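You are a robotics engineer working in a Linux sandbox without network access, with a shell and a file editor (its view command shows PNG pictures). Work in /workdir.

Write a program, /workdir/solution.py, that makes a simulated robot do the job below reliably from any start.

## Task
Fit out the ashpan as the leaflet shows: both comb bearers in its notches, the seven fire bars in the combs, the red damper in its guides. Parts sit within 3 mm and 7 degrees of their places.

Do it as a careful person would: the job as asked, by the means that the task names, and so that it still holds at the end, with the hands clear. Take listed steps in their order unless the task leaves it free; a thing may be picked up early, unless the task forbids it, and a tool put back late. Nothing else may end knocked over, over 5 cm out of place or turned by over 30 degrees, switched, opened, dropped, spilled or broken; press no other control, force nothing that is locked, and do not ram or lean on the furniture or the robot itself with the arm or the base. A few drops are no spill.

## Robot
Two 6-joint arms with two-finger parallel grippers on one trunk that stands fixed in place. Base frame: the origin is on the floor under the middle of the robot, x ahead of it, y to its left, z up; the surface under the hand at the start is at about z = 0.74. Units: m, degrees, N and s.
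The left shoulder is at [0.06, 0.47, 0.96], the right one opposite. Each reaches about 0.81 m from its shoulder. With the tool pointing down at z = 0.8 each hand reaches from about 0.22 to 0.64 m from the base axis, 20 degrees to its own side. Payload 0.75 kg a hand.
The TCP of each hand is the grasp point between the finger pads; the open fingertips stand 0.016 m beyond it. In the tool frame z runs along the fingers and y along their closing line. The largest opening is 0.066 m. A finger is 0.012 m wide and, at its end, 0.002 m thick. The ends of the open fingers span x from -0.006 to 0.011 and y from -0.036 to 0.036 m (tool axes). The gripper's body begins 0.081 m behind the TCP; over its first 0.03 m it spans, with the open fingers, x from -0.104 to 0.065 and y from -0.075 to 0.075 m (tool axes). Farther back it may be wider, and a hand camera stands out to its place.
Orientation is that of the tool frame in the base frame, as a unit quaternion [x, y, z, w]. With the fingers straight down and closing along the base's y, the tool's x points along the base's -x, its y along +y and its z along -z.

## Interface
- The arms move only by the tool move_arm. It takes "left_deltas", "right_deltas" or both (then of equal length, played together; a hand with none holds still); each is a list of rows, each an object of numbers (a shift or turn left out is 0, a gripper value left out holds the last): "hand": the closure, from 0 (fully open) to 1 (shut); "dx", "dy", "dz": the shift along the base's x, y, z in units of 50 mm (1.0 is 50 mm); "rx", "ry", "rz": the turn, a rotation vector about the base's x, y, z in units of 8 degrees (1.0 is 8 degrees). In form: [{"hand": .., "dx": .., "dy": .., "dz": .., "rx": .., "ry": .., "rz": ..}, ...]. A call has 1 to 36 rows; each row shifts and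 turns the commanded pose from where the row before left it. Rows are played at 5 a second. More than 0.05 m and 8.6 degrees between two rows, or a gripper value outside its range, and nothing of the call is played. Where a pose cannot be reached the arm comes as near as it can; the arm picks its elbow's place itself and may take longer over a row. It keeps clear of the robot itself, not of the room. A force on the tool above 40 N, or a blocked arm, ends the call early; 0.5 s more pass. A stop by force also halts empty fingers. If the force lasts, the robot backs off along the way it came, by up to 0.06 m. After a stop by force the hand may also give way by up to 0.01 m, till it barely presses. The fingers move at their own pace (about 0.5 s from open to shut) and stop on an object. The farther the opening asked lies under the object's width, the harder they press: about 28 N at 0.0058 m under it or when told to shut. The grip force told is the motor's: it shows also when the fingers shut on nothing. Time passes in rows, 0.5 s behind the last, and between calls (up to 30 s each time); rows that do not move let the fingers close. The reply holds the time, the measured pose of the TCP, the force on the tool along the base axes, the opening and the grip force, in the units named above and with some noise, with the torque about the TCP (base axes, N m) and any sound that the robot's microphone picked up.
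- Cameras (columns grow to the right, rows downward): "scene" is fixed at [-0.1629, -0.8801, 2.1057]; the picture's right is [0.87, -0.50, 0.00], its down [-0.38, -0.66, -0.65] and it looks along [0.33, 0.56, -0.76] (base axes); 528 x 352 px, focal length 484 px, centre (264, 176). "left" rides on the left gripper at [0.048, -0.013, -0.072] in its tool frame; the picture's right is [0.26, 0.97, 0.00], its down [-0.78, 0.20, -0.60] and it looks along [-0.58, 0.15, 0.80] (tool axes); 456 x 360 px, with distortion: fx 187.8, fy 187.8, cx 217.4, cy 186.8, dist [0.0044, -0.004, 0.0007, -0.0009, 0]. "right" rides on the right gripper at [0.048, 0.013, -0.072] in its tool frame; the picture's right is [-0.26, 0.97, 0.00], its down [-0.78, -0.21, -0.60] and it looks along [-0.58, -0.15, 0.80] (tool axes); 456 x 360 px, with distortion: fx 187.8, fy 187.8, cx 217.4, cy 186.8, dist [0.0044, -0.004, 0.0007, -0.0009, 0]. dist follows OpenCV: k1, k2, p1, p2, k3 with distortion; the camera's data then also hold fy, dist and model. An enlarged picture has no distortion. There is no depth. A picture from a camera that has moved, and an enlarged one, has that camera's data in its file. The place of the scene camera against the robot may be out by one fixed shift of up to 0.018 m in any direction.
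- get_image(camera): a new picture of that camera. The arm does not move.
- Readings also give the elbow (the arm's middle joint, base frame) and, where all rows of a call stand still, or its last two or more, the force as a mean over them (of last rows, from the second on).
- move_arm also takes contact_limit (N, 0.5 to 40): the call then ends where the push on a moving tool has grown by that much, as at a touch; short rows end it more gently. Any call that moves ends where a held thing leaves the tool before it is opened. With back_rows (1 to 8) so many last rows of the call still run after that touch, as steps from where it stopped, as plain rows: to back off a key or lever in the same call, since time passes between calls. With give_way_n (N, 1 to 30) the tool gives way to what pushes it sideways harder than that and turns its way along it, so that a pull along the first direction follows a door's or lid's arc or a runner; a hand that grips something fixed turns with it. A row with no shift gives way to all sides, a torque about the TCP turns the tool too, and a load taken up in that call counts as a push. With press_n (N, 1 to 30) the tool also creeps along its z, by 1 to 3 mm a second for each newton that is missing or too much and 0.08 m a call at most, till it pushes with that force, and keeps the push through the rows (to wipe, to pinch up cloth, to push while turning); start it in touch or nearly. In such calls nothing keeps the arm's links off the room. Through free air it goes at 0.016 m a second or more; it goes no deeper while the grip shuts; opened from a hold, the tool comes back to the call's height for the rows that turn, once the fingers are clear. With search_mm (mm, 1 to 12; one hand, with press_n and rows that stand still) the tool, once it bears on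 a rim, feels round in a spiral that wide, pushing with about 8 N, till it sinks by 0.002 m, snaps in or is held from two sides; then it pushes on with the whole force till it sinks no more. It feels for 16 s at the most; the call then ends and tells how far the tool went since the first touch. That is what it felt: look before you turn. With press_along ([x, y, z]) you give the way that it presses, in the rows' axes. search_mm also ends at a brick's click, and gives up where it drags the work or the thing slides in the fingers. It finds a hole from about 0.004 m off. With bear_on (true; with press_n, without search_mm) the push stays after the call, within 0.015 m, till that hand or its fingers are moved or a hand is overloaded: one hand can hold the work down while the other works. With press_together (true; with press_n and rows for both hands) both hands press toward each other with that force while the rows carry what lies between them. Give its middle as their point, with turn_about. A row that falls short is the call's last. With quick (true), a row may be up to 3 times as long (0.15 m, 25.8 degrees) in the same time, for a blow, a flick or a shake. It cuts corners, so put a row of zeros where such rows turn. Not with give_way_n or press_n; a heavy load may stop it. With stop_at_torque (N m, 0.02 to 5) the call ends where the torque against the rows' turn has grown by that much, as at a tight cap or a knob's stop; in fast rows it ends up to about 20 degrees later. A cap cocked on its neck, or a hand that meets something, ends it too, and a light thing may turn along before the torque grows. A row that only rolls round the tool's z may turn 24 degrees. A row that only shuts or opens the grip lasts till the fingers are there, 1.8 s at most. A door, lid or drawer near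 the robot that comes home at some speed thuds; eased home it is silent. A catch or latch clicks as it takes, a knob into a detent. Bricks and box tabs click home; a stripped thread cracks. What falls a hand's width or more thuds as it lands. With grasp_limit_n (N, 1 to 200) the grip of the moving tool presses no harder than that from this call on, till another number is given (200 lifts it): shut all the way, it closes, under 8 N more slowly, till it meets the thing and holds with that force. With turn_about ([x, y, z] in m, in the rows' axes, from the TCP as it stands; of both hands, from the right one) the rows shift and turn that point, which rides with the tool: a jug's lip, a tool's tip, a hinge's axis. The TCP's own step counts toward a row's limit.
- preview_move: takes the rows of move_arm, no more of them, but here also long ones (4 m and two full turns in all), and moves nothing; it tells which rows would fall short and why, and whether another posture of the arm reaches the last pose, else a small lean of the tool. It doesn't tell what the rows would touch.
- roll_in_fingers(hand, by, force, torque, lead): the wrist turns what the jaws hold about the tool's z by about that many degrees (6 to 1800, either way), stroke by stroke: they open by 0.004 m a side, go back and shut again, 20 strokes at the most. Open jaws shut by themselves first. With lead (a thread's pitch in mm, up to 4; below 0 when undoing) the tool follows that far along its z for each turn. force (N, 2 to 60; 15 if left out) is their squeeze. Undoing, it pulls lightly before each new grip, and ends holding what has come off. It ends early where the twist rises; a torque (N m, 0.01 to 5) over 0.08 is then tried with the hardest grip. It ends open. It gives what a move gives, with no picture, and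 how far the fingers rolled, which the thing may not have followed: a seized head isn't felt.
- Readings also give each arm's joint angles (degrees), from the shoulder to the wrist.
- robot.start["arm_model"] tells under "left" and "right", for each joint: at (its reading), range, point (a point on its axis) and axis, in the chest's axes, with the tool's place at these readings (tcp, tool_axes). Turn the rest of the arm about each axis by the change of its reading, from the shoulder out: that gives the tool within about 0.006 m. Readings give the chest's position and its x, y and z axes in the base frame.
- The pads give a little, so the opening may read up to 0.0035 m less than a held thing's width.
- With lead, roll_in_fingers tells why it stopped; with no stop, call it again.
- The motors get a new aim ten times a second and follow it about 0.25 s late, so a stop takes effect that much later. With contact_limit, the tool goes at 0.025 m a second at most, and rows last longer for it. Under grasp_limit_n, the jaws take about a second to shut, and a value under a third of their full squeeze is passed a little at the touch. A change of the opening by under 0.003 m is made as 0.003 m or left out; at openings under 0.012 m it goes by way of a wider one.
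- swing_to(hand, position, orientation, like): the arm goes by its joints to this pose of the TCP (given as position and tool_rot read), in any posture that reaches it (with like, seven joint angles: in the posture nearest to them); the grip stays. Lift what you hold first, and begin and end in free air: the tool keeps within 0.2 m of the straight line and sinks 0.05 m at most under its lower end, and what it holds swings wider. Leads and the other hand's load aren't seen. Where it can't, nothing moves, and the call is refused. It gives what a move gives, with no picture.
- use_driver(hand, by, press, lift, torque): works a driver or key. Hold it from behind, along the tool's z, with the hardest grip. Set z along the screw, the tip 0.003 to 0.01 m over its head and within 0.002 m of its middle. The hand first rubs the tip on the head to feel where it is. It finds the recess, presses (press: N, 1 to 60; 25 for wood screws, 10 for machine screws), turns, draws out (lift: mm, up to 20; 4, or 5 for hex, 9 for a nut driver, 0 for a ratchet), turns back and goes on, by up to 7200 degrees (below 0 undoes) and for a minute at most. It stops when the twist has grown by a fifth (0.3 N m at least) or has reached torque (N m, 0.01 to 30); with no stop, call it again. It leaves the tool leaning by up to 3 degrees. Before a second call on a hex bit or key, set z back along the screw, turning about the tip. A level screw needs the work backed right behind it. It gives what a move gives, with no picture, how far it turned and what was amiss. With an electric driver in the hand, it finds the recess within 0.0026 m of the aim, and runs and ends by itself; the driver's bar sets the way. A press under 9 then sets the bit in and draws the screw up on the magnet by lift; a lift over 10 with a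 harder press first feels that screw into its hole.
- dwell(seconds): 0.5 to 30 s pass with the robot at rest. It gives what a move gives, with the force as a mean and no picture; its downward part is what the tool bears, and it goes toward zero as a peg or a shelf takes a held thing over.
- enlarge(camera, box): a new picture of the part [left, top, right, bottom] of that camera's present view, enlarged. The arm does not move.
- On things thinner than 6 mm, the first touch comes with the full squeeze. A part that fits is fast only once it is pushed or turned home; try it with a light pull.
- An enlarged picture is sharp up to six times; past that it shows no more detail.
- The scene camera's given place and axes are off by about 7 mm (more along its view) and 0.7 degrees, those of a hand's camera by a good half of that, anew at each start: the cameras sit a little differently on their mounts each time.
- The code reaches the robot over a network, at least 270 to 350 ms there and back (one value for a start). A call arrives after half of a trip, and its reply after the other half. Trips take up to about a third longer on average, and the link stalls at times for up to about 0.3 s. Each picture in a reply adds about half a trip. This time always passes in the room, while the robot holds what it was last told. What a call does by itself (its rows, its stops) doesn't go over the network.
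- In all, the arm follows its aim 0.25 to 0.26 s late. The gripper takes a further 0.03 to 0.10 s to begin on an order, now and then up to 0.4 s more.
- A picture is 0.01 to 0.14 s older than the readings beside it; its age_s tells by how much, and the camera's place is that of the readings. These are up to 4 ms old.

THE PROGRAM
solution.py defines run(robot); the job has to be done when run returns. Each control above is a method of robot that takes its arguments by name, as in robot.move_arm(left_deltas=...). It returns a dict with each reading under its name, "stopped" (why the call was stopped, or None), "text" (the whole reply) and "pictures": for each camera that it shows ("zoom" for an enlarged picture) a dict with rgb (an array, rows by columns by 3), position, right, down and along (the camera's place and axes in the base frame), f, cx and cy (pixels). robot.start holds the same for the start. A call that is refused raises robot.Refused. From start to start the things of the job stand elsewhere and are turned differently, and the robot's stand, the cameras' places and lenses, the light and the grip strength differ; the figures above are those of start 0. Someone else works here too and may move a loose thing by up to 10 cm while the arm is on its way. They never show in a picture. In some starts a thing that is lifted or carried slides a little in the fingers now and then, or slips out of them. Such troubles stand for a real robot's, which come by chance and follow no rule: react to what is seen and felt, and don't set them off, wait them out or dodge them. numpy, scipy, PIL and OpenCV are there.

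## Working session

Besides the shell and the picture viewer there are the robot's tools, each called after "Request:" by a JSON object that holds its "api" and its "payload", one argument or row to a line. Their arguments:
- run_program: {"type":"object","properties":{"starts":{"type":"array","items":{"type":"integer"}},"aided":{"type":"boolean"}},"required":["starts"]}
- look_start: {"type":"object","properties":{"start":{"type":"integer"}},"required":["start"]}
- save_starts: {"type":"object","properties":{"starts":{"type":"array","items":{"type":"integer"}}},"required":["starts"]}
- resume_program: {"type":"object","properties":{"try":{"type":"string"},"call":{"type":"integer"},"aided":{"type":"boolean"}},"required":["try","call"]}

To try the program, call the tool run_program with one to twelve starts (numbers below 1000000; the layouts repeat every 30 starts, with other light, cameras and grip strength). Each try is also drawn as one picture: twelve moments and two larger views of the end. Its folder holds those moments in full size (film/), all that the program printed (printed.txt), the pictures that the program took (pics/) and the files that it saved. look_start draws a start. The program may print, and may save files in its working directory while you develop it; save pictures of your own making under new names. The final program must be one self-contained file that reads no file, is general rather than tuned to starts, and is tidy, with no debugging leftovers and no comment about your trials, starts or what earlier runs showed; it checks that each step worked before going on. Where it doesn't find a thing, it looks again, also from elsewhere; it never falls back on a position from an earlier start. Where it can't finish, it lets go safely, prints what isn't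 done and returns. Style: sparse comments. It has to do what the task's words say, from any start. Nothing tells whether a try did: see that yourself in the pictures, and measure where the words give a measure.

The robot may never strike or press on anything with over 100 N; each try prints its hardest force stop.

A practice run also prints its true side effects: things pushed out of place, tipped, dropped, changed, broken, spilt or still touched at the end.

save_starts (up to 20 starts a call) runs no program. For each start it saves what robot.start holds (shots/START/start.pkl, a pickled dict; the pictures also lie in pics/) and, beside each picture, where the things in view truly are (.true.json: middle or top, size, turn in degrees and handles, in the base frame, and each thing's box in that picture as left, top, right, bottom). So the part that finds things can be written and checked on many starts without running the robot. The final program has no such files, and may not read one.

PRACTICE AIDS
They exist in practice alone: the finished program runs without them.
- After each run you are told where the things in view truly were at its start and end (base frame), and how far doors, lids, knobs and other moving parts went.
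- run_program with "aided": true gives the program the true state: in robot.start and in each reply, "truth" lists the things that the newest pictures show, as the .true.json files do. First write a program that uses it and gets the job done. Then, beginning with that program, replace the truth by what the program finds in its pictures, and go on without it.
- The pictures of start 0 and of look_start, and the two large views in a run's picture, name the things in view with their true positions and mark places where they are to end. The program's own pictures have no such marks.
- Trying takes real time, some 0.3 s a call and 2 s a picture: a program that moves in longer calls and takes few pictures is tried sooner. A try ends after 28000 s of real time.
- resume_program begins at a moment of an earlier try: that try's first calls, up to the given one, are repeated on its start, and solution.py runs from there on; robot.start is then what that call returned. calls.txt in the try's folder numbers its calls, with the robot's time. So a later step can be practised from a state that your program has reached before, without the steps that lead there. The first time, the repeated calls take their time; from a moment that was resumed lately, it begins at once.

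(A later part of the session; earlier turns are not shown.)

```bash
cd /workdir && cat lib/h_scout.py lib/j_job.py
```

```text
# ---------------------------------------------------------------- taking stock

HOME = np.array([10, -5, 105, 0, 75, 0]) * DEG
HALF_TURN = pose(turn=(0, 0, np.pi))
# Views of the left half of the table, mirrored for the right arm: spot (x, y), distance, yaw and lean.
SURVEY = [(0.42, 0.39, 0.3, 100, 15), (0.44, 0.2, 0.28, 100, 15), (0.44, 0.02, 0.33, 95, 20), (0.34, 0.1, 0.3, -10, 0),
          (0.54, 0.1, 0.33, -10, -25), (0.55, 0.33, 0.28, 0, -15), (0.26, 0.35, 0.3, -10, 20), (0.44, 0.26, 0.28, -85, 0),
          (0.44, 0.04, 0.31, -85, -15)]


def upright(T, z):
    return pose((T[0, 3], T[1, 3], z), (0, 0, np.arctan2(T[1, 0], T[0, 0])))


def same_place(A, B, distance):
    return np.linalg.norm((A - B)[:3, 3]) < distance and abs(A[:3, 0] @ B[:3, 0]) > 0.98


class Scout:
    """Looks round with the hand cameras, and keeps the list of things true."""

    def __init__(self, rig):
        self.rig = rig
        rig.things = [Thing(rig.belief, kind) for kind in ['pan'] + 2 * ['rack'] + 2 * ['bearer'] + 7 * ['bar'] + ['damper']]
        self.pan = rig.things[0]
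        self.seats = leaflet_order(self.pan)

    def known(self):
        return [thing for thing in self.rig.things if thing.known]

    def look(self, arm, spot=None):
        """A picture, and an enlarged one of the spot; everything known that they show is measured."""
        pictures = [self.rig.snap(arm)]
        self.rig.study(pictures[0], self.known())
        if spot is not None:
            pictures.append(self.rig.snap(arm, pictures[0].project(apply(invert(arm.camera.pose()), spot))))
            self.rig.study(pictures[1], self.known())
        return pictures

    def park(self, arm):
        if np.abs(arm.joints.q - HOME * arm.mirror).max() > 5 * DEG:
            self.rig.go(arm, HOME * arm.mirror)

    def tour(self, arm, views):
        """Pictures from those of the views (spot, distance, yaw, lean) that the arm can get to."""
        rig, pictures = self.rig, []
        self.park(rig.other(arm))
        if arm.held is None and arm.gap < 0.06:
            rig.set_gap(arm, WIDEST)
        for spot, distance, yaw, lean in views:
            q = viewpoint(arm, spot, distance, yaw * arm.sign * DEG, lean * DEG)
            path = rig.route(arm, q) if arm.allows(q) and rig.room(arm, q) > 0.02 else None
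            if path is not None:
                rig.follow(arm, path)
                pictures += self.look(arm, spot)
        return pictures

    def survey(self, twist=0):
        return [picture for arm in self.rig.arms[::-1] for picture in self.tour(arm, [
            (np.array([x, y * arm.sign, TABLE + 0.03]), distance, yaw + twist, lean) for x, y, distance, yaw, lean in SURVEY])]

    def circle(self, spot, distance):
        """Pictures of a spot from several sides."""
        views = [(spot, distance, yaw, lean) for yaw, lean in ((-75, -25), (-15, -20), (80, 20))]
        return [picture for arm in self.rig.arms for picture in self.tour(arm, views)]

    def watch(self, arm, T, shape):
        """Bring the idle arm's camera to where it sees the side of a part at the pose T; None where it can't."""
        rig, points, options = self.rig, apply(T, shape.cloud[::4]), []
        blockers = [(s, invert(B)) for s, B in rig.other(arm).solids() + [self.pan.solid()]]
        for yaw, lean, distance in itertools.product(range(-120, 121, 20), (-60, -45, -30), (0.25, 0.32)):
            q = viewpoint(arm, points.mean(0), distance, yaw * DEG, lean * DEG)
            if arm.allows(q, 2 * DEG):
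                eye = (arm.pose_at(q) @ arm.camera.local)[:3, 3]
                hidden = np.any([s.cast(apply(B, eye), (points - eye) @ B[:3, :3].T) < 1 for s, B in blockers], 0).mean()
                sight = unit(points.mean(0) - eye)
                options.append(((sight @ T[:3, 0]) ** 2 + 0.5 * sight[2] ** 2 + 1.5 * hidden + 2 * distance, q))
        for _, q in sorted(options, key=lambda option: option[0])[:40]:
            path = rig.route(arm, q) if rig.room(arm, q) > 0.025 else None
            if path is not None:
                rig.follow(arm, path)
                return arm
        return None

    def sightings(self, pictures):
        """What looks like the pan in single pictures: (merit, picture, pose)."""
        out = []
        for picture in pictures[::2]:
            finder = Finder([picture], [])
            found = finder.candidates('pan', askew=True)[:4]
            out += [(merit, picture, T) for merit, T in zip(finder.evidence('pan', found), found) if merit > 250]
        return sorted(out, key=lambda sighting: -sighting[0])

    def calibrate(self, pictures):
        """Find the pan as the place on which most pictures agree, and set both arms right by it."""
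        def agreeing(T):
            return list({p: (merit, p, U) for merit, p, U in sightings[::-1] if same_place(T, U, 0.045)}.values())[::-1]

        sightings = self.sightings(pictures)
        votes = max((agreeing(T) for _, _, T in sightings), key=lambda group: sum(s[0] for s in group), default=[])
        if len(votes) < 2:
            raise Setback('the ashpan is not in sight')
        first = max(votes, key=lambda s: s[0])[2]
        close = self.circle(np.mean([T[:3, 3] for _, _, T in votes], 0) + (0, 0, 0.03), 0.28)
        sightings += self.sightings(close)
        sightings.sort(key=lambda sighting: -sighting[0])
        votes = sorted(agreeing(first), key=lambda s: -s[0])
        if any(sum(p.arm is arm for _, p, _ in votes) < 2 for arm in self.rig.arms):
            raise Setback('the ashpan was not seen well enough')
        self.pan.reset(None, upright(first, TABLE), spread((40, 40, 0.3), (0.1, 0.1, 8)))
        self.pan.known = True
        for _, picture, T in votes:
            T = T if T[:3, 0] @ first[:3, 0] > 0 else T @ HALF_TURN
            self.rig.study(picture, [self.pan], invert(picture.clues.camera) @ T)
        ways = np.array([self.pan.pose(), self.pan.pose() @ HALF_TURN])
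        way = ways[Finder(pictures + close, []).evidence('pan', ways).argmax()]
        self.pan.reset(None, upright(way, TABLE), spread((4, 4, 0.3), (0.1, 0.1, 2)))
        for picture in close + pictures:
            self.rig.study(picture, [self.pan])
        return pictures + close

    def missing(self, kind=None):
        return [thing for thing in self.rig.things if not thing.known and kind in (None, thing.kind)]

    def likely(self, kind):
        """Poses worth trying: where a thing was last, a part in a seat or a rack's slot, a rack under a part."""
        def in_slots(part):
            return [pose((0, y * MM, IN_RACK[part] * MM)) for y in RACK_SLOTS]

        last = [thing.pose() for thing in self.missing(kind) if thing.pose()[2, 3] > 0.5]
        if kind == 'rack':
            return last + [upright(t.pose() @ invert(T), TABLE) for t in self.known() if t.kind in ('bar', 'bearer')
                           and abs(t.pose()[2, 3] - TABLE - IN_RACK[t.kind] * MM) < 5 * MM for T in in_slots(t.kind)]
        return (last + [self.pan.pose() @ seat.locals[0] for seat in self.seats if seat.kind == kind]
                + [t.pose() @ T for t in self.known() if t.kind == 'rack' and kind != 'pan' for T in in_slots(kind)])

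    def in_pan(self, part):
        return (np.abs(apply(invert(self.pan.pose()), part.middle())) < (0.085, 0.1, 0.1)).all()

    def adopt(self, finder, kinds, least):
        """Give the best places that the finder offers to the missing things of these kinds."""
        options = [(kind, askew, finder.candidates(kind, askew, () if askew else self.likely(kind)))
                   for kind in kinds if self.missing(kind) for askew in ((False,) if kind in FIXTURES else (False, True))]
        options += [(kind, askew, found @ HALF_TURN) for kind, askew, found in options if kind == 'pan']
        new = []
        while True:
            offers = [(merit * (0.8 if askew else 1), kind, askew, T) for kind, askew, found in options if self.missing(kind)
                      for merit, T in zip(finder.evidence(kind, found), found) if merit > least]
            for merit, kind, askew, T in sorted(offers, key=lambda offer: -offer[0]):
                around = [t.solid() for t in self.known() if kind not in FIXTURES or t.kind in FIXTURES]
                if clearance([(SHAPES[kind], T)], around, 0) > -2.5 * MM:
                    break
            else:
                return new
            thing = self.missing(kind)[0]
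            thing.reset(None, T, spread((2, 2, 0.3), (0.1, 0.1, 1)) if kind in FIXTURES else spread(2, (5 if askew else 2, 1, 1)))
            thing.known = True
            finder.add(thing)
            new.append(thing)

    def search(self, pictures, steps=(1500, 800, 400, 300)):
        """Find the missing things, the plainest first."""
        for least in steps:
            if self.missing():
                finder = Finder(pictures, [t for t in self.known() if not self.rig.holder(t)])
                new = [t for kinds in (['pan'], ['bar', 'bearer', 'damper'], ['rack']) for t in self.adopt(finder, kinds, least)]
                for picture in pictures:
                    self.rig.study(picture, new)
                for thing in new:
                    points = apply(thing.pose(), thing.shape.cloud)
                    self.rig.backdrop.append((points[:, 1].max(), points[:, 1].min(), points[:, 0].max()))
                    if thing.kind not in FIXTURES and self.in_pan(thing):
                        thing.attach(self.pan)
                self.review(pictures, new)
        for picture in pictures:
            picture.clues = None

    def review(self, pictures, things):
        """Give up the places that these pictures speak against."""
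        for thing in things:
            if not self.rig.holder(thing) and support(pictures, thing, 200) < ENOUGH[thing.kind] - 0.03:
                thing.known = False


def support(pictures, thing, least):
    """How well the pictures bear out a thing; not a number where they show too few of its edge points."""
    values, counts = np.array([p.support.get(thing, (0, 0)) for p in pictures] + [(0, 0)]).T
    return values @ counts / counts.sum() if counts.sum() >= least else np.nan


# ---------------------------------------------------------------- handling parts

class Handler:
    """The steps of taking and placing a part; each is checked, and a failed check is a Setback."""

    def __init__(self, rig, scout, planner):
        self.rig, self.scout, self.planner, self.pan = rig, scout, planner, scout.pan

    def confirm(self, pictures, thing, looseness):
        """Make sure that the pictures bear out a thing, if need be by letting it lie further off."""
        if support(pictures, thing, 40) < ENOUGH[thing.kind]:
            thing.loosen(looseness)
            for picture in pictures:
                self.rig.study(picture, [thing])
            if support(pictures, thing, 40) < ENOUGH[thing.kind]:
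                raise Setback(f'a {thing.kind} is not where it was expected')

    def take(self, arm, part, grip, gap):
        rig, giver = self.rig, self.rig.holder(part)
        rig.set_gap(arm, max(gap, 0.03))
        rig.go(arm, arm.solve(grip.tool(part.pose(), HOVER)))
        part.loosen(spread((1.5, 1.5, 0.3), (1, 0.3, 1)))
        self.confirm(self.scout.look(arm), part, spread((4, 4, 2), (6, 2, 3)))
        if gap < 0.03:
            rig.set_gap(arm, gap)
        for height in (0.02, 0):
            for _ in range(3):
                goal = grip.tool(part.pose(), height)
                rig.reach(arm, goal, free=height > 0)
                miss = step_between(goal, arm.tool.pose())[:3]
                if abs(miss @ goal[:3, 1]) < 1.2 * MM and np.linalg.norm(miss) < (4 if height else 2) * MM:
                    break
        if miss @ (part.pose() @ grip.face)[:3, 2] > 4 * MM:
            raise Setback(f'the fingers do not get down beside a {part.kind}')
        rig.set_gap(arm, 0)
        if not max(grip.width - 4 * MM, MM) < arm.gap < grip.width + 2.5 * MM:
            raise Setback(f'the fingers did not shut on a {part.kind}')
        off = step_between(invert(grip.local), invert(arm.tool.pose()) @ part.pose())
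        part.reset(arm.tool, pose(off[:3] * (1, 0, 1)) @ invert(grip.local), spread((1, 0.4, 1), (2, 2, 0.7)))
        arm.held, arm.grip = part, grip
        if giver:
            self.let_go(giver, arm.tool)
        else:
            rig.reach(arm, raised(arm.tool.pose(), HOVER))
        self.check_load(arm)

    def let_go(self, arm, parent):
        part, arm.held = arm.held, None
        part.attach(parent)
        self.rig.set_gap(arm, max(arm.gap + 6 * MM, 12.5 * MM))
        self.rig.reach(arm, pose((part.pose() @ arm.grip.face)[:3, 2] * HOVER) @ arm.tool.pose(), pace=0.02)

    def check_load(self, arm, watcher=None):
        """Measure how the part lies in the fingers, since it may slide there."""
        part = arm.held
        part.loosen(spread((1.5, 0.1, 1.5), (0.5, 1.5, 0.2)))
        pictures = (self.scout.look(watcher, part.middle()) if watcher else []) + self.scout.look(arm)
        self.confirm(pictures, part, spread((5, 1, 5), (4, 8, 2)))
        return pictures

    def hand_over(self, giver, seat):
        rig, part = self.rig, giver.held
        relay = self.planner.relay(giver, giver.grip, part.kind, self.planner.puts(seat))
        if relay is None:
            self.set_down(giver)
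            raise Setback(f'the {part.kind} cannot be handed over from this grip')
        meeting, grip = relay
        self.scout.park(rig.other(giver))
        rig.go(giver, giver.solve(meeting @ invert(part.local)))
        self.check_load(giver)
        self.take(rig.other(giver), part, grip, grip.width + 0.012)

    def put(self, arm, seat, local):
        rig, part = self.rig, arm.held

        def goal(stop):
            return self.pan.pose() @ stop @ local @ invert(part.local)

        self.scout.park(rig.other(arm))
        rig.go(arm, arm.solve(goal(seat.hover)))
        watcher = self.scout.watch(rig.other(arm), self.pan.pose() @ seat.stops[0] @ local, part.shape)
        self.pan.loosen(spread((1, 1, 0), (0, 0, 0.5)))
        self.confirm(self.check_load(arm, watcher), self.pan, spread((5, 5, 0), (0, 0, 3)))
        for stop in seat.stops:
            for _ in range(4):
                rig.reach(arm, goal(stop), free=stop is seat.stops[0])
                self.check_load(arm, watcher)
                miss = step_between(self.pan.pose() @ stop @ local, part.pose())[:3] @ part.pose()[:3, :3]
                if (np.abs(miss) < np.array([1.6, 1.1, 2.2]) * MM).all():
                    break
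        for _ in range(3):
            rig.reach(arm, goal(pose((0, 0, 1.2 * MM))), free=False)
            self.check_load(arm, watcher)
            if seat.holds(part, 3.2 * MM):
                break
        else:
            raise Setback(f'{seat.name} does not go down into its place')
        self.let_go(arm, self.pan)
        part.loosen(spread(1.5, (3, 1, 1)))
        rig.set_gap(arm, 0.04)
        pictures = (self.scout.look(watcher, part.middle()) if watcher else []) + self.scout.look(arm)
        self.confirm(pictures, part, spread(4, (6, 3, 3)))
        if not seat.holds(part):
            raise Setback(f'{seat.name} does not sit right')

    def set_down(self, arm):
        """Lay the held part on a bare patch of the table."""
        rig, part = self.rig, arm.held
        level = pose(turn=(-arm.grip.roll, 0, 0))
        height = TABLE + MM - apply(level, part.shape.cloud)[:, 2].min()
        around = [t.solid() for t in self.scout.known() if t is not part]
        for x, y, yaw in itertools.product((0.4, 0.33, 0.47, 0.26), np.arange(-0.2, 0.45, 0.04), np.arange(4) * np.pi / 2):
            T = pose((x, y, height), (0, 0, yaw)) @ level
            tool = T @ invert(part.local)
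            if (strain(arm, tool, raised(tool, HOVER)) < np.inf
                    and clearance(hand_solids(tool, arm.gap) + [(part.shape, T)], around, 0.03) > 0.025):
                self.scout.park(rig.other(arm))
                rig.go(arm, arm.solve(raised(tool, HOVER)))
                rig.reach(arm, tool, free=False)
                return self.let_go(arm, None)
        raise Setback(f'there is no room to lay a {part.kind} down')

    def back_off(self, arm):
        """After a setback: note a lost part, and draw the hand out of the work."""
        rig = self.rig
        if arm.lost_load():
            arm.held.attach(None)
            arm.held.known, arm.held = False, None
        if rig.room(arm, arm.joints.q) < 0.015:
            if arm.held is None and arm.gap < 0.05:
                rig.set_gap(arm, max(arm.gap + 5 * MM, 12.5 * MM))
            way = np.array([0, 0, 1]) if arm.held else unit(np.array([0, 0, 0.5]) - arm.tool.pose()[:3, 2])
            rig.reach(arm, pose(way * HOVER) @ arm.tool.pose(), free=False)


# ---------------------------------------------------------------- the job

class Job:
    MOST_SETBACKS = 25

    def __init__(self, robot):
        self.rig = Rig(robot)
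        self.scout = Scout(self.rig)
        self.planner = Planner(self.rig, self.scout.pan)
        self.handler = Handler(self.rig, self.scout, self.planner)
        self.calibrated, self.spot, self.surveys = False, None, 0

    def seated(self, part):
        return not self.rig.holder(part) and any(seat.holds(part) for seat in self.scout.seats)

    def open_seats(self):
        parts = [part for part in self.scout.known() if not self.rig.holder(part)]
        return [seat for seat in self.scout.seats if not any(map(seat.holds, parts))]

    def survey(self):
        self.surveys += 1
        return self.scout.survey((0, 25, -25)[(self.surveys - 1) % 3])

    def take_stock(self):
        """Find everything at the start; after a setback, find again what may have moved."""
        rig, scout = self.rig, self.scout
        for arm in sorted(rig.arms, key=lambda arm: not arm.lost_load()):
            if arm.lost_load():
                self.spot = np.r_[arm.held.middle()[:2], TABLE + 0.03]
            self.handler.back_off(arm)
        if not self.calibrated:
            pictures, self.calibrated = scout.calibrate(self.survey()), True
            return scout.search(pictures)
        near = [t for t in scout.known() if np.linalg.norm((t.middle() - self.spot)[:2]) < 0.12 and not rig.holder(t)]
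        for thing in near:
            if thing.kind in FIXTURES or self.seated(thing):
                thing.loosen(spread((2, 2, 0), (0, 0, 1)) if thing.kind in FIXTURES else spread(1, (2, 0.7, 0.7)))
            else:
                thing.known = False
        pictures = scout.circle(self.spot, 0.25)
        scout.review(pictures, scout.known())
        scout.search(pictures, (1500, 800))
        if scout.missing():
            pictures += self.survey()
            scout.review(pictures, scout.known())
            scout.search(pictures)

    def fetch(self, seat):
        scout = self.scout
        spare = [part for part in scout.known() if part.kind == seat.kind and not self.seated(part)]
        if not spare:
            raise Setback(f'no {seat.kind} is in sight')
        strays = [part for part in spare if scout.in_pan(part)]
        for part in self.planner.rank(strays or spare, [s for s in self.open_seats() if s.kind == seat.kind]):
            self.spot, plan = part.middle(), self.planner.pick(part, seat)
            if plan:
                scout.park(self.rig.other(plan[0]))
                return self.handler.take(plan[0], part, *plan[1:])
        raise Setback(f'no grip takes a {seat.kind} to its seat')

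    def fit(self, seat):
        if not self.scout.pan.known:
            raise Setback('the ashpan is not in sight')
        if not any(arm.held for arm in self.rig.arms):
            self.fetch(seat)
        self.spot = self.scout.pan.middle()
        for _ in range(3):
            arm = next(arm for arm in self.rig.arms if arm.held)
            if arm.held.kind != seat.kind:
                return self.handler.set_down(arm)
            local = self.planner.put(arm, arm.grip, seat)[1]
            if local is not None:
                return self.handler.put(arm, seat, local)
            self.handler.hand_over(arm, seat)
        raise Setback(f'no hand can seat {seat.name}')

    def inspect(self):
        scout = self.scout
        parts = [part for part in scout.known() if self.seated(part)]
        for part in parts:
            part.loosen(spread(1, (1.5, 0.5, 0.5)))
        scout.review(scout.circle(scout.pan.middle(), 0.25), parts)
        if self.open_seats():
            raise Setback(f'{self.open_seats()[0].name} is not in its place')

    def work(self):
        for _ in range(self.MOST_SETBACKS):
            try:
                self.take_stock()
                while self.open_seats():
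                    self.fit(self.open_seats()[0])
                    self.planner.variety = 0
                return self.inspect()
            except (Setback, self.rig.robot.Refused) as setback:
                print('Looking again:', setback)
                self.planner.variety += 0.5

    def finish(self):
        """Let go of whatever is held, take the hands away and tell what is left undone."""
        for arm in self.rig.arms:
            try:
                self.handler.back_off(arm)
                if arm.held:
                    self.handler.set_down(arm)
                self.scout.park(arm)
            except (Setback, self.rig.robot.Refused) as setback:
                print(f'The {arm.side} hand stays where it is:', setback)
        left = [seat.name for seat in self.open_seats()]
        print('Not done: ' + ', '.join(left) if left else 'All parts are in their places.')


def run(robot):
    job = Job(robot)
    try:
        job.work()
    finally:
        job.finish()
```

```bash
cd /workdir && cat dev_hooks.py devlog.py ex.sh ov.py replay.py mkstates.py t_plan.py; ls runs runs/020_start9 runs/020_start9/film | head -120
```

```text
import builtins, time, resource
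VERB=open('verbose.txt','w')
def say(*a):
    builtins.print(*a); builtins.print('!!',*a,file=VERB,flush=True)
def note(*a,**k): builtins.print(*a,file=VERB,flush=True)
STATE={'job':None}
def ncall(): return len(STATE['job'].rig.robot.log)-1
def print(*a): say('#%d'%ncall(),*[str(x)[:110] for x in a])
KINDS={'ashpan':'pan','comb bearer':'bearer','fire bar':'bar','damper slide':'damper'}
def draw(pic,rig,scale=1.3):
    im=cv2.resize((pic.rgb*np.where(pic.free,1,.75)[:,:,None]).astype(np.uint8),None,fx=scale,fy=scale,interpolation=cv2.INTER_CUBIC)
    now,pic.arm.joints.q=pic.arm.joints.q,pic.q
    for t in rig.things:
        if t.known:
            e=rig.edges(pic,t); col=(0,255,0) if pic.support.get(t,(0,))[0]>=ENOUGH[t.kind] else (255,0,255)
            for u in pic.project(apply(invert(pic.arm.camera.pose())@t.pose(),e.points))*scale: im[int(u[1]),int(u[0])]=col
    pic.arm.joints.q=now
    return im
def name_of(t): return t.kind[:3]+str(STATE['job'].rig.things.index(t))
def hook(cls,name,after,before=None):
    f=getattr(cls,name)
    def g(self,*a,**k):
        if before: before(self,*a,**k)
        out=f(self,*a,**k)
        if after: after(self,out,*a,**k)
        return out
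    setattr(cls,name,g)
hook(Job,'__init__',lambda j,o,r: STATE.update(job=j))
def keep(pic,rig):
    NOTES.append(('look',pic.n,cv2.imencode('.jpg',draw(pic,rig)[:,:,::-1],[1,90])[1].tobytes(),[(t.kind,t.pose(),t.known) for t in rig.things]))
hook(Rig,'snap',lambda r,pic,*a: setattr(pic,'n',ncall()))
def after_look(sc,pics,arm,*a,**k):
    for pic in pics:
        if sc.known(): keep(pic,sc.rig)
        note('  #%d look'%pic.n,arm.side[0]+'z'*(pic.zoom-1),' '.join('%s:%.2f'%(name_of(t),s[0]) for t,s in pic.support.items()))
    held=[a for a in sc.rig.arms if a.held]
    if held: h=held[0]; note('      held off',step_between(invert(h.grip.local),h.held.local)/spread(1,1),'doubt',h.held.doubt(h.tool)/spread(1,1))
hook(Scout,'look',after_look)
def rpy(T): return Rotation.from_matrix(T[:3,:3]).as_euler('xyz',degrees=True).round()
def after_adopt(sc,new,finder,kinds,least):
    for t in new: note('  adopt',least,name_of(t),(t.middle()/MM).round(),rpy(t.pose()))
hook(Scout,'adopt',after_adopt)
def after_search(sc,o,pics,*a):
    note('  searched; missing',[t.kind for t in sc.missing()],'cpu %.0f'%time.process_time(),'mem',resource.getrusage(0).ru_maxrss//1000)
    for p in pics[1:24:2]: keep(p,sc.rig)
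hook(Scout,'search',after_search)
def before_review(sc,pics,things):
    note('  review',' '.join('%s:%.2f'%(name_of(t),support(pics,t,200)) for t in things))
hook(Scout,'review',None,before_review)
def after_reach(rig,o,arm,goal,*a,**k):
    r=rig.robot.log[-1][2]; note('  #%d reach'%ncall(),arm.side[0],'z %.1f'%((goal[2,3]-TABLE)/MM),'miss',step_between(goal,arm.tool.pose())[:3]/MM,'F',np.array(r[arm.side+'_contact_force']),'gap %.1f'%(arm.gap/MM))
hook(Rig,'reach',after_reach)
def after_gap(rig,out,arm,gap):
    r=rig.robot.log[-1][2]; note('  #%d gap'%ncall(),arm.side[0],'%.1f -> %.1f'%(gap/MM,arm.gap/MM),r[arm.side+'_grasp_force'],'t',r['time'])
hook(Rig,'set_gap',after_gap)
def gname(g):
    T=invert(g.face)@g.local@pose(TIP); z=T[:3,2]; s=np.sign(-T[0,0])
    return 'r%.0f o%.0f l%.0f'%(g.roll/DEG,-T[0,3]*s/MM,np.degrees(np.arcsin(-z[0]*s)))
hook(Handler,'take',None,lambda h,arm,part,grip,gap: note('TAKE #%d'%ncall(),name_of(part),arm.side,gname(grip),'gap %.0f'%(gap/MM),(part.middle()/MM).round(),rpy(part.pose())))
def seat_err(p,seat): return min((step_between(np.eye(4),invert(seat.pan.pose()@l@pose(p.shape.middle))@p.pose()@pose(p.shape.middle))/spread(1,1) for l in seat.locals),key=lambda v:np.abs(v[3:]).sum())
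def before_put(h,arm,seat,local): STATE['put']=arm.held,seat; note('PUT #%d'%ncall(),seat.name,arm.side)
def after_put(h,out,arm,seat,local):
    p=STATE.pop('put')[0]; note('  SEATED',seat.name,seat_err(p,seat),'doubt',p.doubt(seat.pan)/spread(1,1))
hook(Handler,'put',after_put,before_put)
hook(Handler,'check_load',lambda h,o,arm,*a: 'put' in STATE and note('      to seat',seat_err(*STATE['put'])))
hook(Scout,'watch',lambda sc,o,arm,T,shape: note('  watch',o and (unit(apply(T,shape.middle)-arm.camera.pose()[:3,3])@T[:3,:3],round(np.linalg.norm(apply(T,shape.middle)-arm.camera.pose()[:3,3]),2))))
def after_finish(job,o):
    for seat in job.scout.seats:
        e=[seat_err(p,seat) for p in job.scout.known() if p.kind==seat.kind]
        if e: note('FINAL',seat.name,min(e,key=lambda v:np.abs(v[:3]).sum()))
    note('cpu %.0f'%time.process_time(),'mem',resource.getrusage(0).ru_maxrss//1000)
hook(Job,'finish',after_finish)


import pickle, time, traceback
np.set_printoptions(precision=2, suppress=True, linewidth=200)
class Spy:
    def __init__(s, robot):
        s.r, s.start, s.Refused, s.log = robot, robot.start, robot.Refused, [('start', {}, robot.start)]
    def __getattr__(s, name):
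        def call(**k):
            try: out = getattr(s.r, name)(**k)
            except s.r.Refused as e:
                s.log.append((name, k, ('refused', str(e)))); print('REFUSED', name, e); raise
            keep = dict(out)
            if out.get('pictures'):
                keep['pictures'] = {c: {**p, 'rgb': cv2.imencode('.png', p['rgb'], [cv2.IMWRITE_PNG_COMPRESSION, 1])[1].tobytes()} for c, p in out['pictures'].items()}
            s.log.append((name, k, keep)); return out
        return call
NOTES = []
_run = run
def run(robot):
    spy = Spy(robot)
    try: _run(spy)
    except Exception: traceback.print_exc()
    finally:
        if getattr(robot, 'replay', False) is not True: pickle.dump((spy.log, NOTES), open('log.pkl', 'wb'))
#!/bin/bash
# ex.sh RUN FROM TO : verbose lines between call numbers, compact
python - "$@" <<'P'
import sys,re
run,a,b=sys.argv[1],int(sys.argv[2]),int(sys.argv[3]); n=0; full=len(sys.argv)>4
for l in open(f'/workdir/runs/{run}/verbose.txt'):
    m=re.search(r'#(\d+)',l)
    if m: n=int(m.group(1))
    if a<=n<=b and (full or (' look ' not in l and 'held off' not in l)): print(re.sub(r' +',' ',l.rstrip())[:200])
P
import sys,pickle,cv2,glob,numpy as np
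from mont import montage
log,N=pickle.load(open(glob.glob(f'runs/{sys.argv[1]}/log.pkl')[0],'rb'))
L={n[1]:n for n in N if n[0]=='look'}; want=eval(sys.argv[2])
L=[L[k] for k in want if k in L][:12]
montage([cv2.imdecode(np.frombuffer(n[2],np.uint8),1)[:,:,::-1] for n in L],3 if len(L)<=9 else 4,'v/a.png',[n[1] for n in L])
from sol import *
from layouts import LAYOUTS
exec(open('/workdir/dev_truth.py').read())
import pickle,time,sys,glob
from mont import montage
np.set_printoptions(precision=2,suppress=True,linewidth=200)
def decode(r):
    r=dict(r); r['pictures']={c:{**p,'rgb':cv2.imdecode(np.frombuffer(p['rgb'],np.uint8),1)} for c,p in r['pictures'].items()}; return r
class Replay:
    def __init__(s,run):
        s.log,s.notes=pickle.load(open(glob.glob(f'/workdir/runs/{run}/log.pkl')[0],'rb')); s.start=s.log[0][2]; s.i=0
    def get_image(s,**k): return decode(s.log[s.i][2])
    enlarge=get_image
    def steps(s,rig,upto=10**9):
        for s.i,(name,k,r) in enumerate(s.log[:upto]):
            if name in('move_arm','swing_to') and isinstance(r,dict):
                q=[a.joints.q for a in rig.arms]; rig.read(r)
                for a,q0 in zip(rig.arms,q): a.joints.loosen(np.full(6,0.04*DEG*np.sqrt(np.abs(a.joints.q-q0).max())))
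            if name in('get_image','enlarge'): yield s.i,rig.arms[k['camera']=='right']
def overlay(pic,items,scale=1.3,cam=None):
    im=cv2.resize((255*(pic.rgb/255.)**.7*np.where(pic.free,1,.75)[:,:,None]).astype(np.uint8),None,fx=scale,fy=scale,interpolation=cv2.INTER_CUBIC)
    view=invert(pic.arm.pose_at(pic.q)@pic.arm.camera.local if cam is None else cam)
    for kind,T,col in items:
        e=Edges(pic,view@T,[(SHAPES[kind],np.eye(4))],[(SHAPES[k],view@U) for k,U,_ in items if U is not T])
        for u in pic.project(apply(view@T,e.points))*scale: im[int(u[1]),int(u[0])]=col
    return im

class Seq:
    """replays calls in order"""
    class Refused(Exception): pass
    def __init__(s,run):
        s.log,s.notes=pickle.load(open(glob.glob(f'/workdir/runs/{run}/log.pkl')[0],'rb')); s.start=s.log[0][2]; s.i=0
    def __getattr__(s,name):
        def call(**k):
            s.i+=1; n,_,r=s.log[s.i]; assert n==name,(s.i,n,name)
            return decode(r) if r.get('pictures') else r
        return call
def err(t,truth,gauge):
    best=None
    for k,T in truth:
        if k==t.kind:
            for F in (np.eye(4),HALF_TURN) if k!='pan' else (np.eye(4),):
                d=step_between(np.eye(4),invert(gauge@T@F)@t.pose())/spread(1,1)
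                c=np.linalg.norm(d[:3])+abs(d[5])
                if best is None or c<best[0]: best=c,d
    return best[1]
# replays a run with the code that made it; saves the rig at the start of each put
import sys,pickle,copy,importlib.util,cv2,numpy as np,os
run=sys.argv[1]; upto=int(sys.argv[2])
src=open(f'/workdir/runs/{run}/solution.py').read().split('\nimport builtins, time, resource')[0]
import types; sol=types.ModuleType('sol'); sys.modules['sol']=sol; exec(src,sol.__dict__)
log,_=pickle.load(open(f'/workdir/runs/{run}/log.pkl','rb')); del _
log=log[:upto+60]
class Stop(BaseException): pass
class Seq:
    class Refused(Exception): pass
    start=log[0][2]; i=0
    def __getattr__(s,name):
        def call(**k):
            s.i+=1
            if s.i>upto: raise Stop
            n,k0,r=log[s.i]; assert n==name,(s.i,n,name)
            if isinstance(r,tuple): raise s.Refused(r[1])
            r=dict(r)
            if r.get('pictures'): r['pictures']={c:{**p,'rgb':cv2.imdecode(np.frombuffer(p['rgb'],np.uint8),1)} for c,p in r['pictures'].items()}
            return r
        return call
R=Seq(); job=sol.Job(R); out=[]
put=sol.Handler.put
def hooked(h,arm,seat,local):
    job.rig.robot=None; out.append((R.i,pickle.dumps((job.rig,arm,seat,local)))); job.rig.robot=R
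    return put(h,arm,seat,local)
sol.Handler.put=hooked
try: job.work()
except (Stop,AssertionError) as e: print('ended',R.i,e)
pickle.dump((log,out),open(f'/workdir/st/{run}.pkl','wb')); print(run,[i for i,_ in out])
from sol import *
from layouts import LAYOUTS
exec(open('dev_truth.py').read())
import pickle,time,sys
np.set_printoptions(precision=2,suppress=True,linewidth=200)
def gname(g):
    T=invert(g.face)@g.local@pose(TIP); z=T[:3,2]; s=np.sign(-T[0,0])
    return 'r%.0f o%.0f l%.0f'%(g.roll/DEG,-T[0,3]*s/MM,np.degrees(np.arcsin(-z[0]*s)))
def make(L):
    class R: start=pickle.load(open(f'shots/{L}/start.pkl','rb'))
    job=Job(R); seed(job,L)
    for a in job.rig.arms: a.joints.q=HOME*a.mirror
    return job
if __name__=='__main__':
  for L in (eval(sys.argv[1])):
    job=make(L); t0=time.time(); out=[]; pl=job.planner
    for seat in job.scout.seats:
        spare=[p for p in job.scout.known() if p.kind==seat.kind and not job.seated(p)]
        for part in pl.rank(spare,[s for s in job.open_seats() if s.kind==seat.kind]):
            plan=pl.pick(part,seat)
            if plan: break
        if plan:
            arm,grip,gap=plan; s='%s %s g%.0f'%(arm.side[0],gname(grip),(gap-grip.width)/MM)
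            while pl.put(arm,grip,seat)[1] is None:
                grip=pl.relay(arm,grip,part.kind,pl.puts(seat))[1]; arm=job.rig.other(arm); s+=' => '+gname(grip)
            out.append(s)
        else: out.append('FAIL %s picks %d puts %d'%(part.pose()[:2,3],len(pl.picks(part)),len(pl.puts(seat))))
        part.reset(job.scout.pan,seat.locals[0],np.zeros(6))
    print(L,'%.0fs'%(time.time()-t0),' | '.join(out).replace('r0 ','').replace(' g12',''),flush=True)
runs:
002_start1
004_start4
005_start4
006_start4
007_start4
008_start4
009_start4
010_start0
010_start18
011_start0
012_start0
013_start0
014_start0
014_start1
015_start0
015_start12
016_start10
016_start2
016_start3
016_start4
016_start5
016_start6
016_start7
016_start9
017_start30
017_start31
017_start38
017_start40
018_start38
019_start31
019_start38
019_start47
019_start48
019_start55
019_start57
020_start0
020_start10
020_start12
020_start13
020_start4
020_start9

runs/020_start9:
calls.txt
film
film.png
log.pkl
pics
printed.txt
solution.py
verbose.txt

runs/020_start9/film:
00_0s.png
01_54s.png
02_144s.png
03_207s.png
04_333s.png
05_521s.png
06_807s.png
07_1057s.png
08_1314s.png
09_1570s.png
10_1934s.png
11_2260s.png
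```

View /workdir/runs/020_start9/film.png

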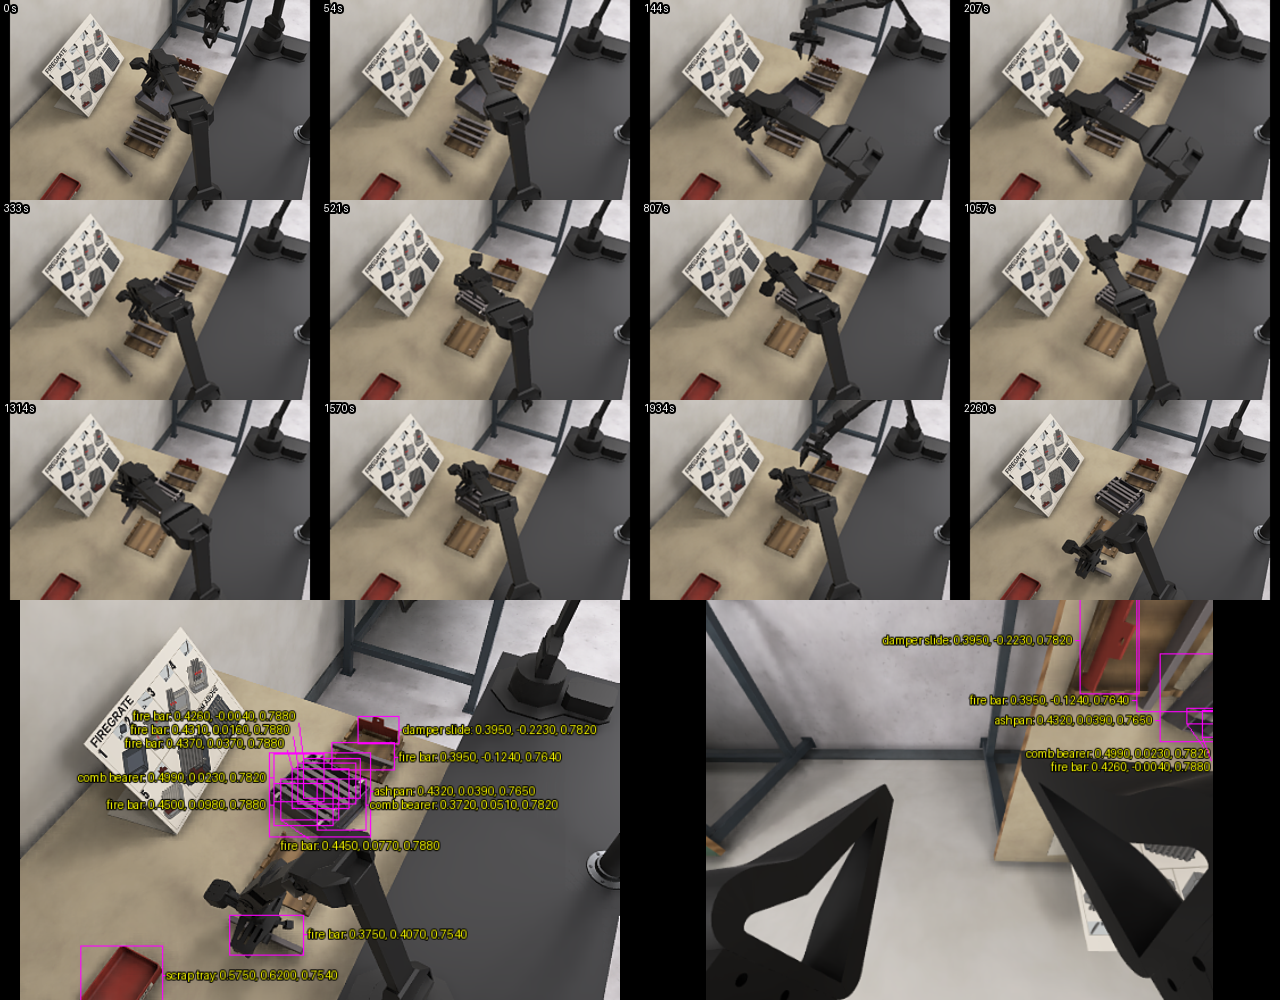

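```bash
cd /workdir && ./ex.sh 020_start9 80 180 1 | cut -c1-190 | head -150
```

```text
 #80 look r pan0:1.00 rac2:0.65 bea3:0.74 bea4:0.66 bar5:0.75 bar8:0.87 dam12:0.70
 #81 gap r 15.0 -> 14.8 0.0 t 149.7
 #82 reach r z 64.4 miss [ 0.69 -0.03 2.07] F [-3.5 -2.5 0.9] gap 14.8
 #83 reach r z 44.4 miss [-1.04 -0.92 -1.3 ] F [-3.8 -3.1 1.3] gap 14.8
 #84 gap r 0.0 -> 8.0 24.0 t 154.6
 #85 reach r z 103.1 miss [-0.85 0.1 -2.62] F [ 0.8 0.8 -3.4] gap 8.0
 #86 look r pan0:1.00 rac2:0.70 bea3:0.70 bea4:0.71 bar5:0.72 bar8:0.84 dam12:0.74
 held off [ 0.06 0.1 -1.47 -0.53 -0.09 -0.01] doubt [0.17 0.15 0.19 0.32 0.16 0.11]
PUT #86 comb bearer 1 right
 watch (array([-0.08, -0.8 , -0.6 ]), np.float64(0.32))
 #89 look l pan0:0.70 rac1:0.66 rac2:0.56 bea3:0.70 bar5:0.82 bar6:0.91 bar7:0.85 bar8:0.84 bar9:0.89 bar10:0.92 bar11:0.87 dam12:0.66
 #90 look lz pan0:0.83 rac1:0.60 rac2:0.56 bea3:0.76 bar5:0.92 bar6:0.81 bar7:0.90 bar8:0.95
 held off [ 0.19 -0.01 -1.25 -1.96 -0.25 -0.62] doubt [0.43 0.18 0.69 0.39 0.21 0.2 ]
 #91 look r pan0:0.82 rac1:0.25 bea3:0.63 bar5:0.70 bar6:0.91 bar8:0.90
 held off [-0.07 -0.06 -1.27 -0.79 -0.22 -0.17] doubt [0.14 0.12 0.16 0.25 0.12 0.1 ]
 to seat [-0.08 2.3 46.5 -0.17 0.48 0.08]
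 #92 reach r z 63.5 miss [ 0.77 -0.55 -0.13] F [ 0.1 0.3 -0.1] gap 8.0
 #93 look l pan0:0.71 rac1:0.66 rac2:0.60 bea3:0.63 bar5:0.79 bar6:0.88 bar7:0.84 bar8:0.82 bar9:0.90 bar10:0.93 bar11:0.87 dam12:0.70
 #94 look lz pan0:0.82 rac1:0.60 rac2:0.54 bea3:0.77 bar5:0.91 bar6:0.81 bar7:0.91 bar8:1.00
 held off [-0.22 -0.09 -1.46 -1.91 -0.23 -0.75] doubt [0.22 0.15 0.28 0.37 0.19 0.18]
 #95 look r pan0:0.74 rac1:0.48 rac2:0.60 bea3:0.64 bar5:0.82
 held off [ 0.01 -0.06 -1.44 -1.02 -0.2 -0.3 ] doubt [0.13 0.11 0.15 0.24 0.12 0.09]
 to seat [-1.01 -1.2 12.66 -0.41 0.15 -0.07]
 #96 reach r z 63.4 miss [-0.23 -0.02 -1.85] F [-2.6 -3.3 -1. ] gap 8.0
 #97 look l pan0:0.72 rac1:0.69 rac2:0.60 bea3:0.65 bar5:0.79 bar6:0.90 bar7:0.83 bar8:0.81 bar9:0.91 bar10:0.90 bar11:0.87 dam12:0.69
 #98 look lz pan0:0.82 rac1:0.59 rac2:0.54 bea3:0.75 bar5:0.92 bar6:0.80 bar7:0.92 bar8:1.00
 held off [ 0.48 -0.11 -1.59 -1.89 -0.33 -0.7 ] doubt [0.19 0.14 0.23 0.37 0.19 0.18]
 #99 look r pan0:0.73 rac1:0.43 rac2:0.57 bea3:0.66 bar5:0.84
 held off [ 0.25 -0.05 -1.44 -1.02 -0.25 -0.34] doubt [0.13 0.11 0.15 0.24 0.12 0.09]
 to seat [ 0.38 0.01 11.69 0.05 0.11 0.03]
 #100 reach r z 51.5 miss [-0.16 0.07 0.74] F [ 0.3 -0.8 -0.6] gap 8.0
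 #101 look l pan0:0.74 rac1:0.70 rac2:0.62 bea3:0.57 bar5:0.77 bar6:0.90 bar7:0.84 bar8:0.78 bar9:0.92 bar10:0.91 bar11:0.86 dam12:0.72
 #102 look lz pan0:0.81 rac1:0.58 rac2:0.56 bea3:0.69 bar5:0.89 bar6:0.79 bar7:0.94 bar8:0.97 bar9:0.81
 held off [-0.25 -0.06 -0.8 -1.63 0.08 -0.63] doubt [0.19 0.14 0.26 0.42 0.22 0.18]
 #103 look r pan0:0.79 rac1:0.51 rac2:0.50 bea3:0.62
 held off [-0.04 -0.04 -1.21 -0.72 -0. -0.21] doubt [0.13 0.11 0.16 0.26 0.13 0.1 ]
 to seat [-0.41 0.4 1.19 0.23 -0.34 0.31]
 #104 gap r 14.0 -> 13.7 0.0 t 178.1
 #105 reach r z 111.3 miss [-0.16 -0.05 -0.45] F [-0.8 0.2 -2.1] gap 13.7
 #106 gap r 40.0 -> 39.9 0.0 t 181.3
 #107 look l pan0:0.72 rac1:0.68 rac2:0.56 bea3:0.56 bar5:0.84 bar6:0.91 bar7:0.84 bar8:0.83 bar9:0.94 bar10:0.90 bar11:0.86 dam12:0.64
 #108 look lz pan0:0.83 rac1:0.57 rac2:0.55 bea3:0.72 bar5:0.93 bar6:0.81 bar7:0.90 bar8:0.96 bar9:0.86
 #109 look r pan0:0.82 rac1:0.64 rac2:0.59 bea3:0.62 bar5:0.84 bar6:0.93 bar7:0.87 bar8:0.82
 SEATED comb bearer 1 [-0.44 0. 0.64 -2.02 0.16 0.13] doubt [0.12 0.14 0.15 0.38 0.11 0.1 ]
TAKE #110 bea4 right r0 o10 l-28 gap 13 [ 429. -260. 752.] [ 1. -0. -9.]
 #111 gap r 30.0 -> 29.6 0.1 t 187.8
 #114 look r pan0:0.73 rac2:0.56 bea3:0.90 bea4:0.70 bar5:0.99 bar8:0.93 dam12:0.80
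 #115 gap r 13.0 -> 12.9 0.0 t 199.2
 #116 reach r z 45.8 miss [ 1.19 -0.29 0.99] F [1. 0.5 0.4] gap 12.9
 #117 reach r z 25.8 miss [-0.8 0.51 0.44] F [-2.7 -1. 0.8] gap 12.9
 #118 gap r 0.0 -> 8.0 23.9 t 204.1
 #119 reach r z 86.0 miss [-0.66 -0.56 -0.7 ] F [-0.2 0. -4.3] gap 8.0
 #120 look r pan0:0.67 rac2:0.64 bea3:0.72 bea4:0.61 bar5:1.00 bar8:0.95 dam12:0.75
 held off [ 0.21 0.36 -0.12 5.94 0.2 -3.43] doubt [0.22 0.17 0.2 0.24 0.17 0.15]
PUT #120 comb bearer 2 right
 watch (array([ 0.1 , 0.92, -0.39]), np.float64(0.25))
 #123 look l pan0:0.83 rac1:0.52 rac2:0.53 bea4:0.68 bar5:0.90 bar6:0.95 bar7:0.90 bar8:0.94
 #124 look lz pan0:0.81 bea4:0.71 bar5:0.89
 held off [ 0.7 0.47 -0.64 4.64 0.29 -2.55] doubt [0.4 0.19 0.69 0.44 0.14 0.18]
 #125 look r pan0:0.84 bea3:0.66 bea4:0.61 bar6:0.92 bar7:0.88
 held off [ 0.53 0.4 -0.42 4.3 0.42 -2.33] doubt [0.16 0.13 0.16 0.3 0.11 0.12]
 to seat [-1.08 -4.15 48.96 -2.15 -0.16 -0.28]
 #126 reach r z 67.9 miss [0.05 0.37 0.46] F [ 0.7 -0.8 -1.1] gap 8.0
 #127 look l pan0:0.81 rac1:0.53 rac2:0.50 bea4:0.73 bar5:0.89 bar6:0.95 bar7:0.90 bar8:0.95
 #128 look lz pan0:0.92 rac2:0.61 bea4:0.75 bar5:0.90
 held off [ 0.63 0.41 -0.2 4.15 0.28 -2.42] doubt [0.22 0.15 0.27 0.34 0.13 0.17]
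 #129 look r pan0:0.84 bea3:0.78 bea4:0.60 bar6:0.81
 held off [ 0.44 0.27 -0.2 4.19 0.37 -2.25] doubt [0.15 0.12 0.15 0.2 0.11 0.12]
 to seat [-0.29 0. 12.47 -0.38 -0.02 -0.07]
 #130 reach r z 56.3 miss [ 0.75 0.37 -0.16] F [-1. -1.2 2.1] gap 8.0
 #131 look l pan0:0.86 rac1:0.55 rac2:0.50 bea4:0.71 bar5:0.89 bar6:0.94 bar7:0.90 bar8:0.95
 #132 look lz pan0:0.84 bea4:0.80 bar5:0.91
 held off [ 0.4 0.26 -0.2 3.15 0.28 -1.65] doubt [0.19 0.14 0.21 0.31 0.13 0.18]
 #133 look r pan0:0.81 bea3:0.77 bea4:0.60
 held off [ 0.26 0.22 -0.21 3.77 0.28 -1.95] doubt [0.14 0.11 0.14 0.2 0.11 0.12]
 to seat [-0.44 0.51 1.03 -0.69 -0.01 -0.04]
 #134 gap r 14.0 -> 13.7 0.1 t 225.6
 #135 reach r z 114.8 miss [ 0.15 0.9 -0.16] F [ 0. 1.1 -1.7] gap 13.7
 #136 gap r 40.0 -> 39.9 0.0 t 228.7
 #137 look l pan0:0.86 rac1:0.52 rac2:0.50 bea4:0.69 bar5:0.88 bar6:0.94 bar7:0.94 bar8:0.94
 #138 look lz pan0:0.81 rac2:0.68 bea4:0.80 bar5:0.93
 #139 look r pan0:0.83 bea3:0.68 bea4:0.74 bar6:0.94 bar7:0.92
 SEATED comb bearer 2 [-0.62 0.23 0.66 2.35 -0.02 -0.04] doubt [0.12 0.14 0.13 0.28 0.09 0.1 ]
TAKE #140 bar6 left r0 o-0 l15 gap 24 [406. 177. 764.] [ 1. -0. -0.]
 #141 gap l 30.0 -> 30.0 0.1 t 236.0
 #143 look l pan0:0.72 rac1:0.47 bea3:0.69 bar6:0.93 bar7:0.92 bar9:0.92 bar10:0.94
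 #144 gap l 24.0 -> 23.9 0.0 t 241.9
 #145 reach l z 64.0 miss [ 0.19 -0.92 0.27] F [-0.3 0.5 1.3] gap 23.9
 #146 reach l z 44.0 miss [ 0.01 -0.16 1.09] F [-0.2 -0.8 0.6] gap 23.9
 #147 gap l 0.0 -> 11.4 23.7 t 246.7
 #148 reach l z 104.9 miss [-1.49 1.9 -3.96] F [-0.3 -0.2 -4.3] gap 11.4
 #149 look l pan0:0.78 rac1:0.61 bea3:0.74 bar6:0.93 bar7:0.92 bar9:0.88 bar10:0.95 bar11:1.00
 held off [-0.48 0.11 2.56 0.74 -0.95 0.16] doubt [1.55 0.19 0.76 1.83 0.83 0.22]
PUT #149 fire bar 1 left
 watch (array([-0.03, -0.92, -0.39]), np.float64(0.25))
 #152 look r pan0:0.75 rac1:0.53 bea3:0.63 bea4:0.74 bar6:0.69 bar7:0.78 bar9:0.97 bar10:0.60
 #153 look rz pan0:0.85 rac1:0.66 bea3:0.79 bea4:0.84 bar6:0.90 bar7:0.93 bar9:0.99 bar10:0.92
 held off [ 0.89 0.14 1.71 2.26 -0.07 0.61] doubt [0.54 0.2 0.68 0.46 0.16 0.24]
 #154 look l pan0:0.86 rac1:0.76 rac2:0.49 bea4:0.81 bar5:0.84 bar6:0.84 bar7:0.80 bar8:0.92
 held off [ 1.44 0.04 1.09 1.99 -0.05 0.49] doubt [0.19 0.12 0.17 0.43 0.11 0.12]
 to seat [-2.05 2.59 51.38 -1.21 1.2 -0.17]
 #155 reach l z 80.6 miss [-1.25 0.36 -1.12] F [-0.3 -0.6 -1.8] gap 11.4
 #156 look r pan0:0.75 rac1:0.54 bea3:0.61 bea4:0.77 bar6:0.87 bar7:0.85 bar9:0.95 bar10:0.56
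 #157 look rz pan0:0.90 rac1:0.66 bea3:0.77 bea4:0.81 bar6:0.93 bar7:0.93 bar9:0.98 bar10:0.93 bar11:0.80
 held off [1.11 0.09 1.42 1.97 0.02 0.45] doubt [0.23 0.14 0.22 0.3 0.14 0.22]
 #158 look l pan0:0.79 rac1:0.72 bea3:0.85 bea4:0.81 bar6:0.83
 held off [ 1.01 0.04 1.25 1.87 -0.05 0.42] doubt [0.17 0.11 0.16 0.3 0.11 0.11]
 to seat [ 1.12 -0.39 10.41 0.14 0.11 -0.09]
 #159 reach l z 70.1 miss [-0.03 0.44 0.04] F [-3.6 2.5 -0.7] gap 11.4
 #160 look r pan0:0.75 rac1:0.65 bea3:0.57 bea4:0.78 bar6:0.88 bar7:0.87 bar9:0.95 bar10:0.57
 #161 look rz pan0:0.90 rac1:0.73 bea3:0.75 bea4:0.80 bar6:0.90 bar7:0.96 bar9:0.98 bar10:0.95 bar11:0.75
 held off [1.63 0.15 1.53 1.66 0.14 0.39] doubt [0.21 0.13 0.19 0.28 0.14 0.21]
 #162 look l pan0:0.81 rac1:0.67 bea3:0.85 bea4:0.73 bar6:0.82
 held off [1.41 0.1 1.34 1.53 0.02 0.31] doubt [0.17 0.11 0.15 0.28 0.11 0.11]
 to seat [-1.63 0.45 1.4 0.36 0.3 0.08]
 #163 gap l 17.4 -> 17.5 0.1 t 269.8
 #164 reach l z 131.1 miss [2.56 2.02 0.99] F [ 0. -0.1 -2.1] gap 17.5
 #165 gap l 40.0 -> 40.3 0.1 t 272.8
 #166 look r pan0:0.81 rac1:0.59 bea3:0.64 bea4:0.80 bar6:0.90 bar7:0.84 bar9:0.93 bar10:0.67 bar11:0.83
 #167 look rz pan0:0.93 rac1:0.63 bea3:0.78 bea4:0.85 bar6:0.92 bar7:0.95 bar9:0.98 bar10:0.89 bar11:0.84
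 #168 look l pan0:0.88 rac1:0.73 rac2:0.46 bea3:0.71 bea4:0.72 bar5:0.89 bar6:0.78 bar7:0.81 bar8:0.90 bar9:0.91
 SEATED fire bar 1 [-0.92 0.06 0.04 -2. 0.04 0.23] doubt [0.16 0.15 0.14 0.28 0.11 0.13]
TAKE #169 bar9 left r0 o0 l15 gap 24 [406. 243. 764.] [ -1. 0. 180.]
 #170 gap l 30.0 -> 30.4 0.0 t 279.8
 #172 look l pan0:0.83 rac1:0.59 bea3:0.90 bar7:0.98 bar9:0.92 bar10:0.92 bar11:0.97
 #173 gap l 24.0 -> 24.3 0.1 t 288.1
 #174 reach l z 64.0 miss [ 0.26 0.08 -0.17] F [ 1. -0.6 1.1] gap 24.3
 #175 reach l z 44.0 miss [-0.31 0.22 -0.18] F [ 0.1 -0.3 1.6] gap 24.3
 #176 gap l 0.0 -> 11.4 24.0 t 293.0
 #177 reach l z 103.7 miss [ 0.89 0.29 -0.94] F [-0.1 -1.1 -4.4] gap 11.4
 #178 look l pan0:0.82 rac1:0.54 bea3:0.97 bar7:0.97 bar9:0.94 bar10:0.94 bar11:0.97
 held off [-1.1 0.09 1.22 1. -3.3 0.24] doubt [1.55 0.19 0.76 1.81 0.83 0.22]
PUT #178 fire bar 2 left
 watch (array([-0.01, 0.92, -0.39]), np.float64(0.25))
```

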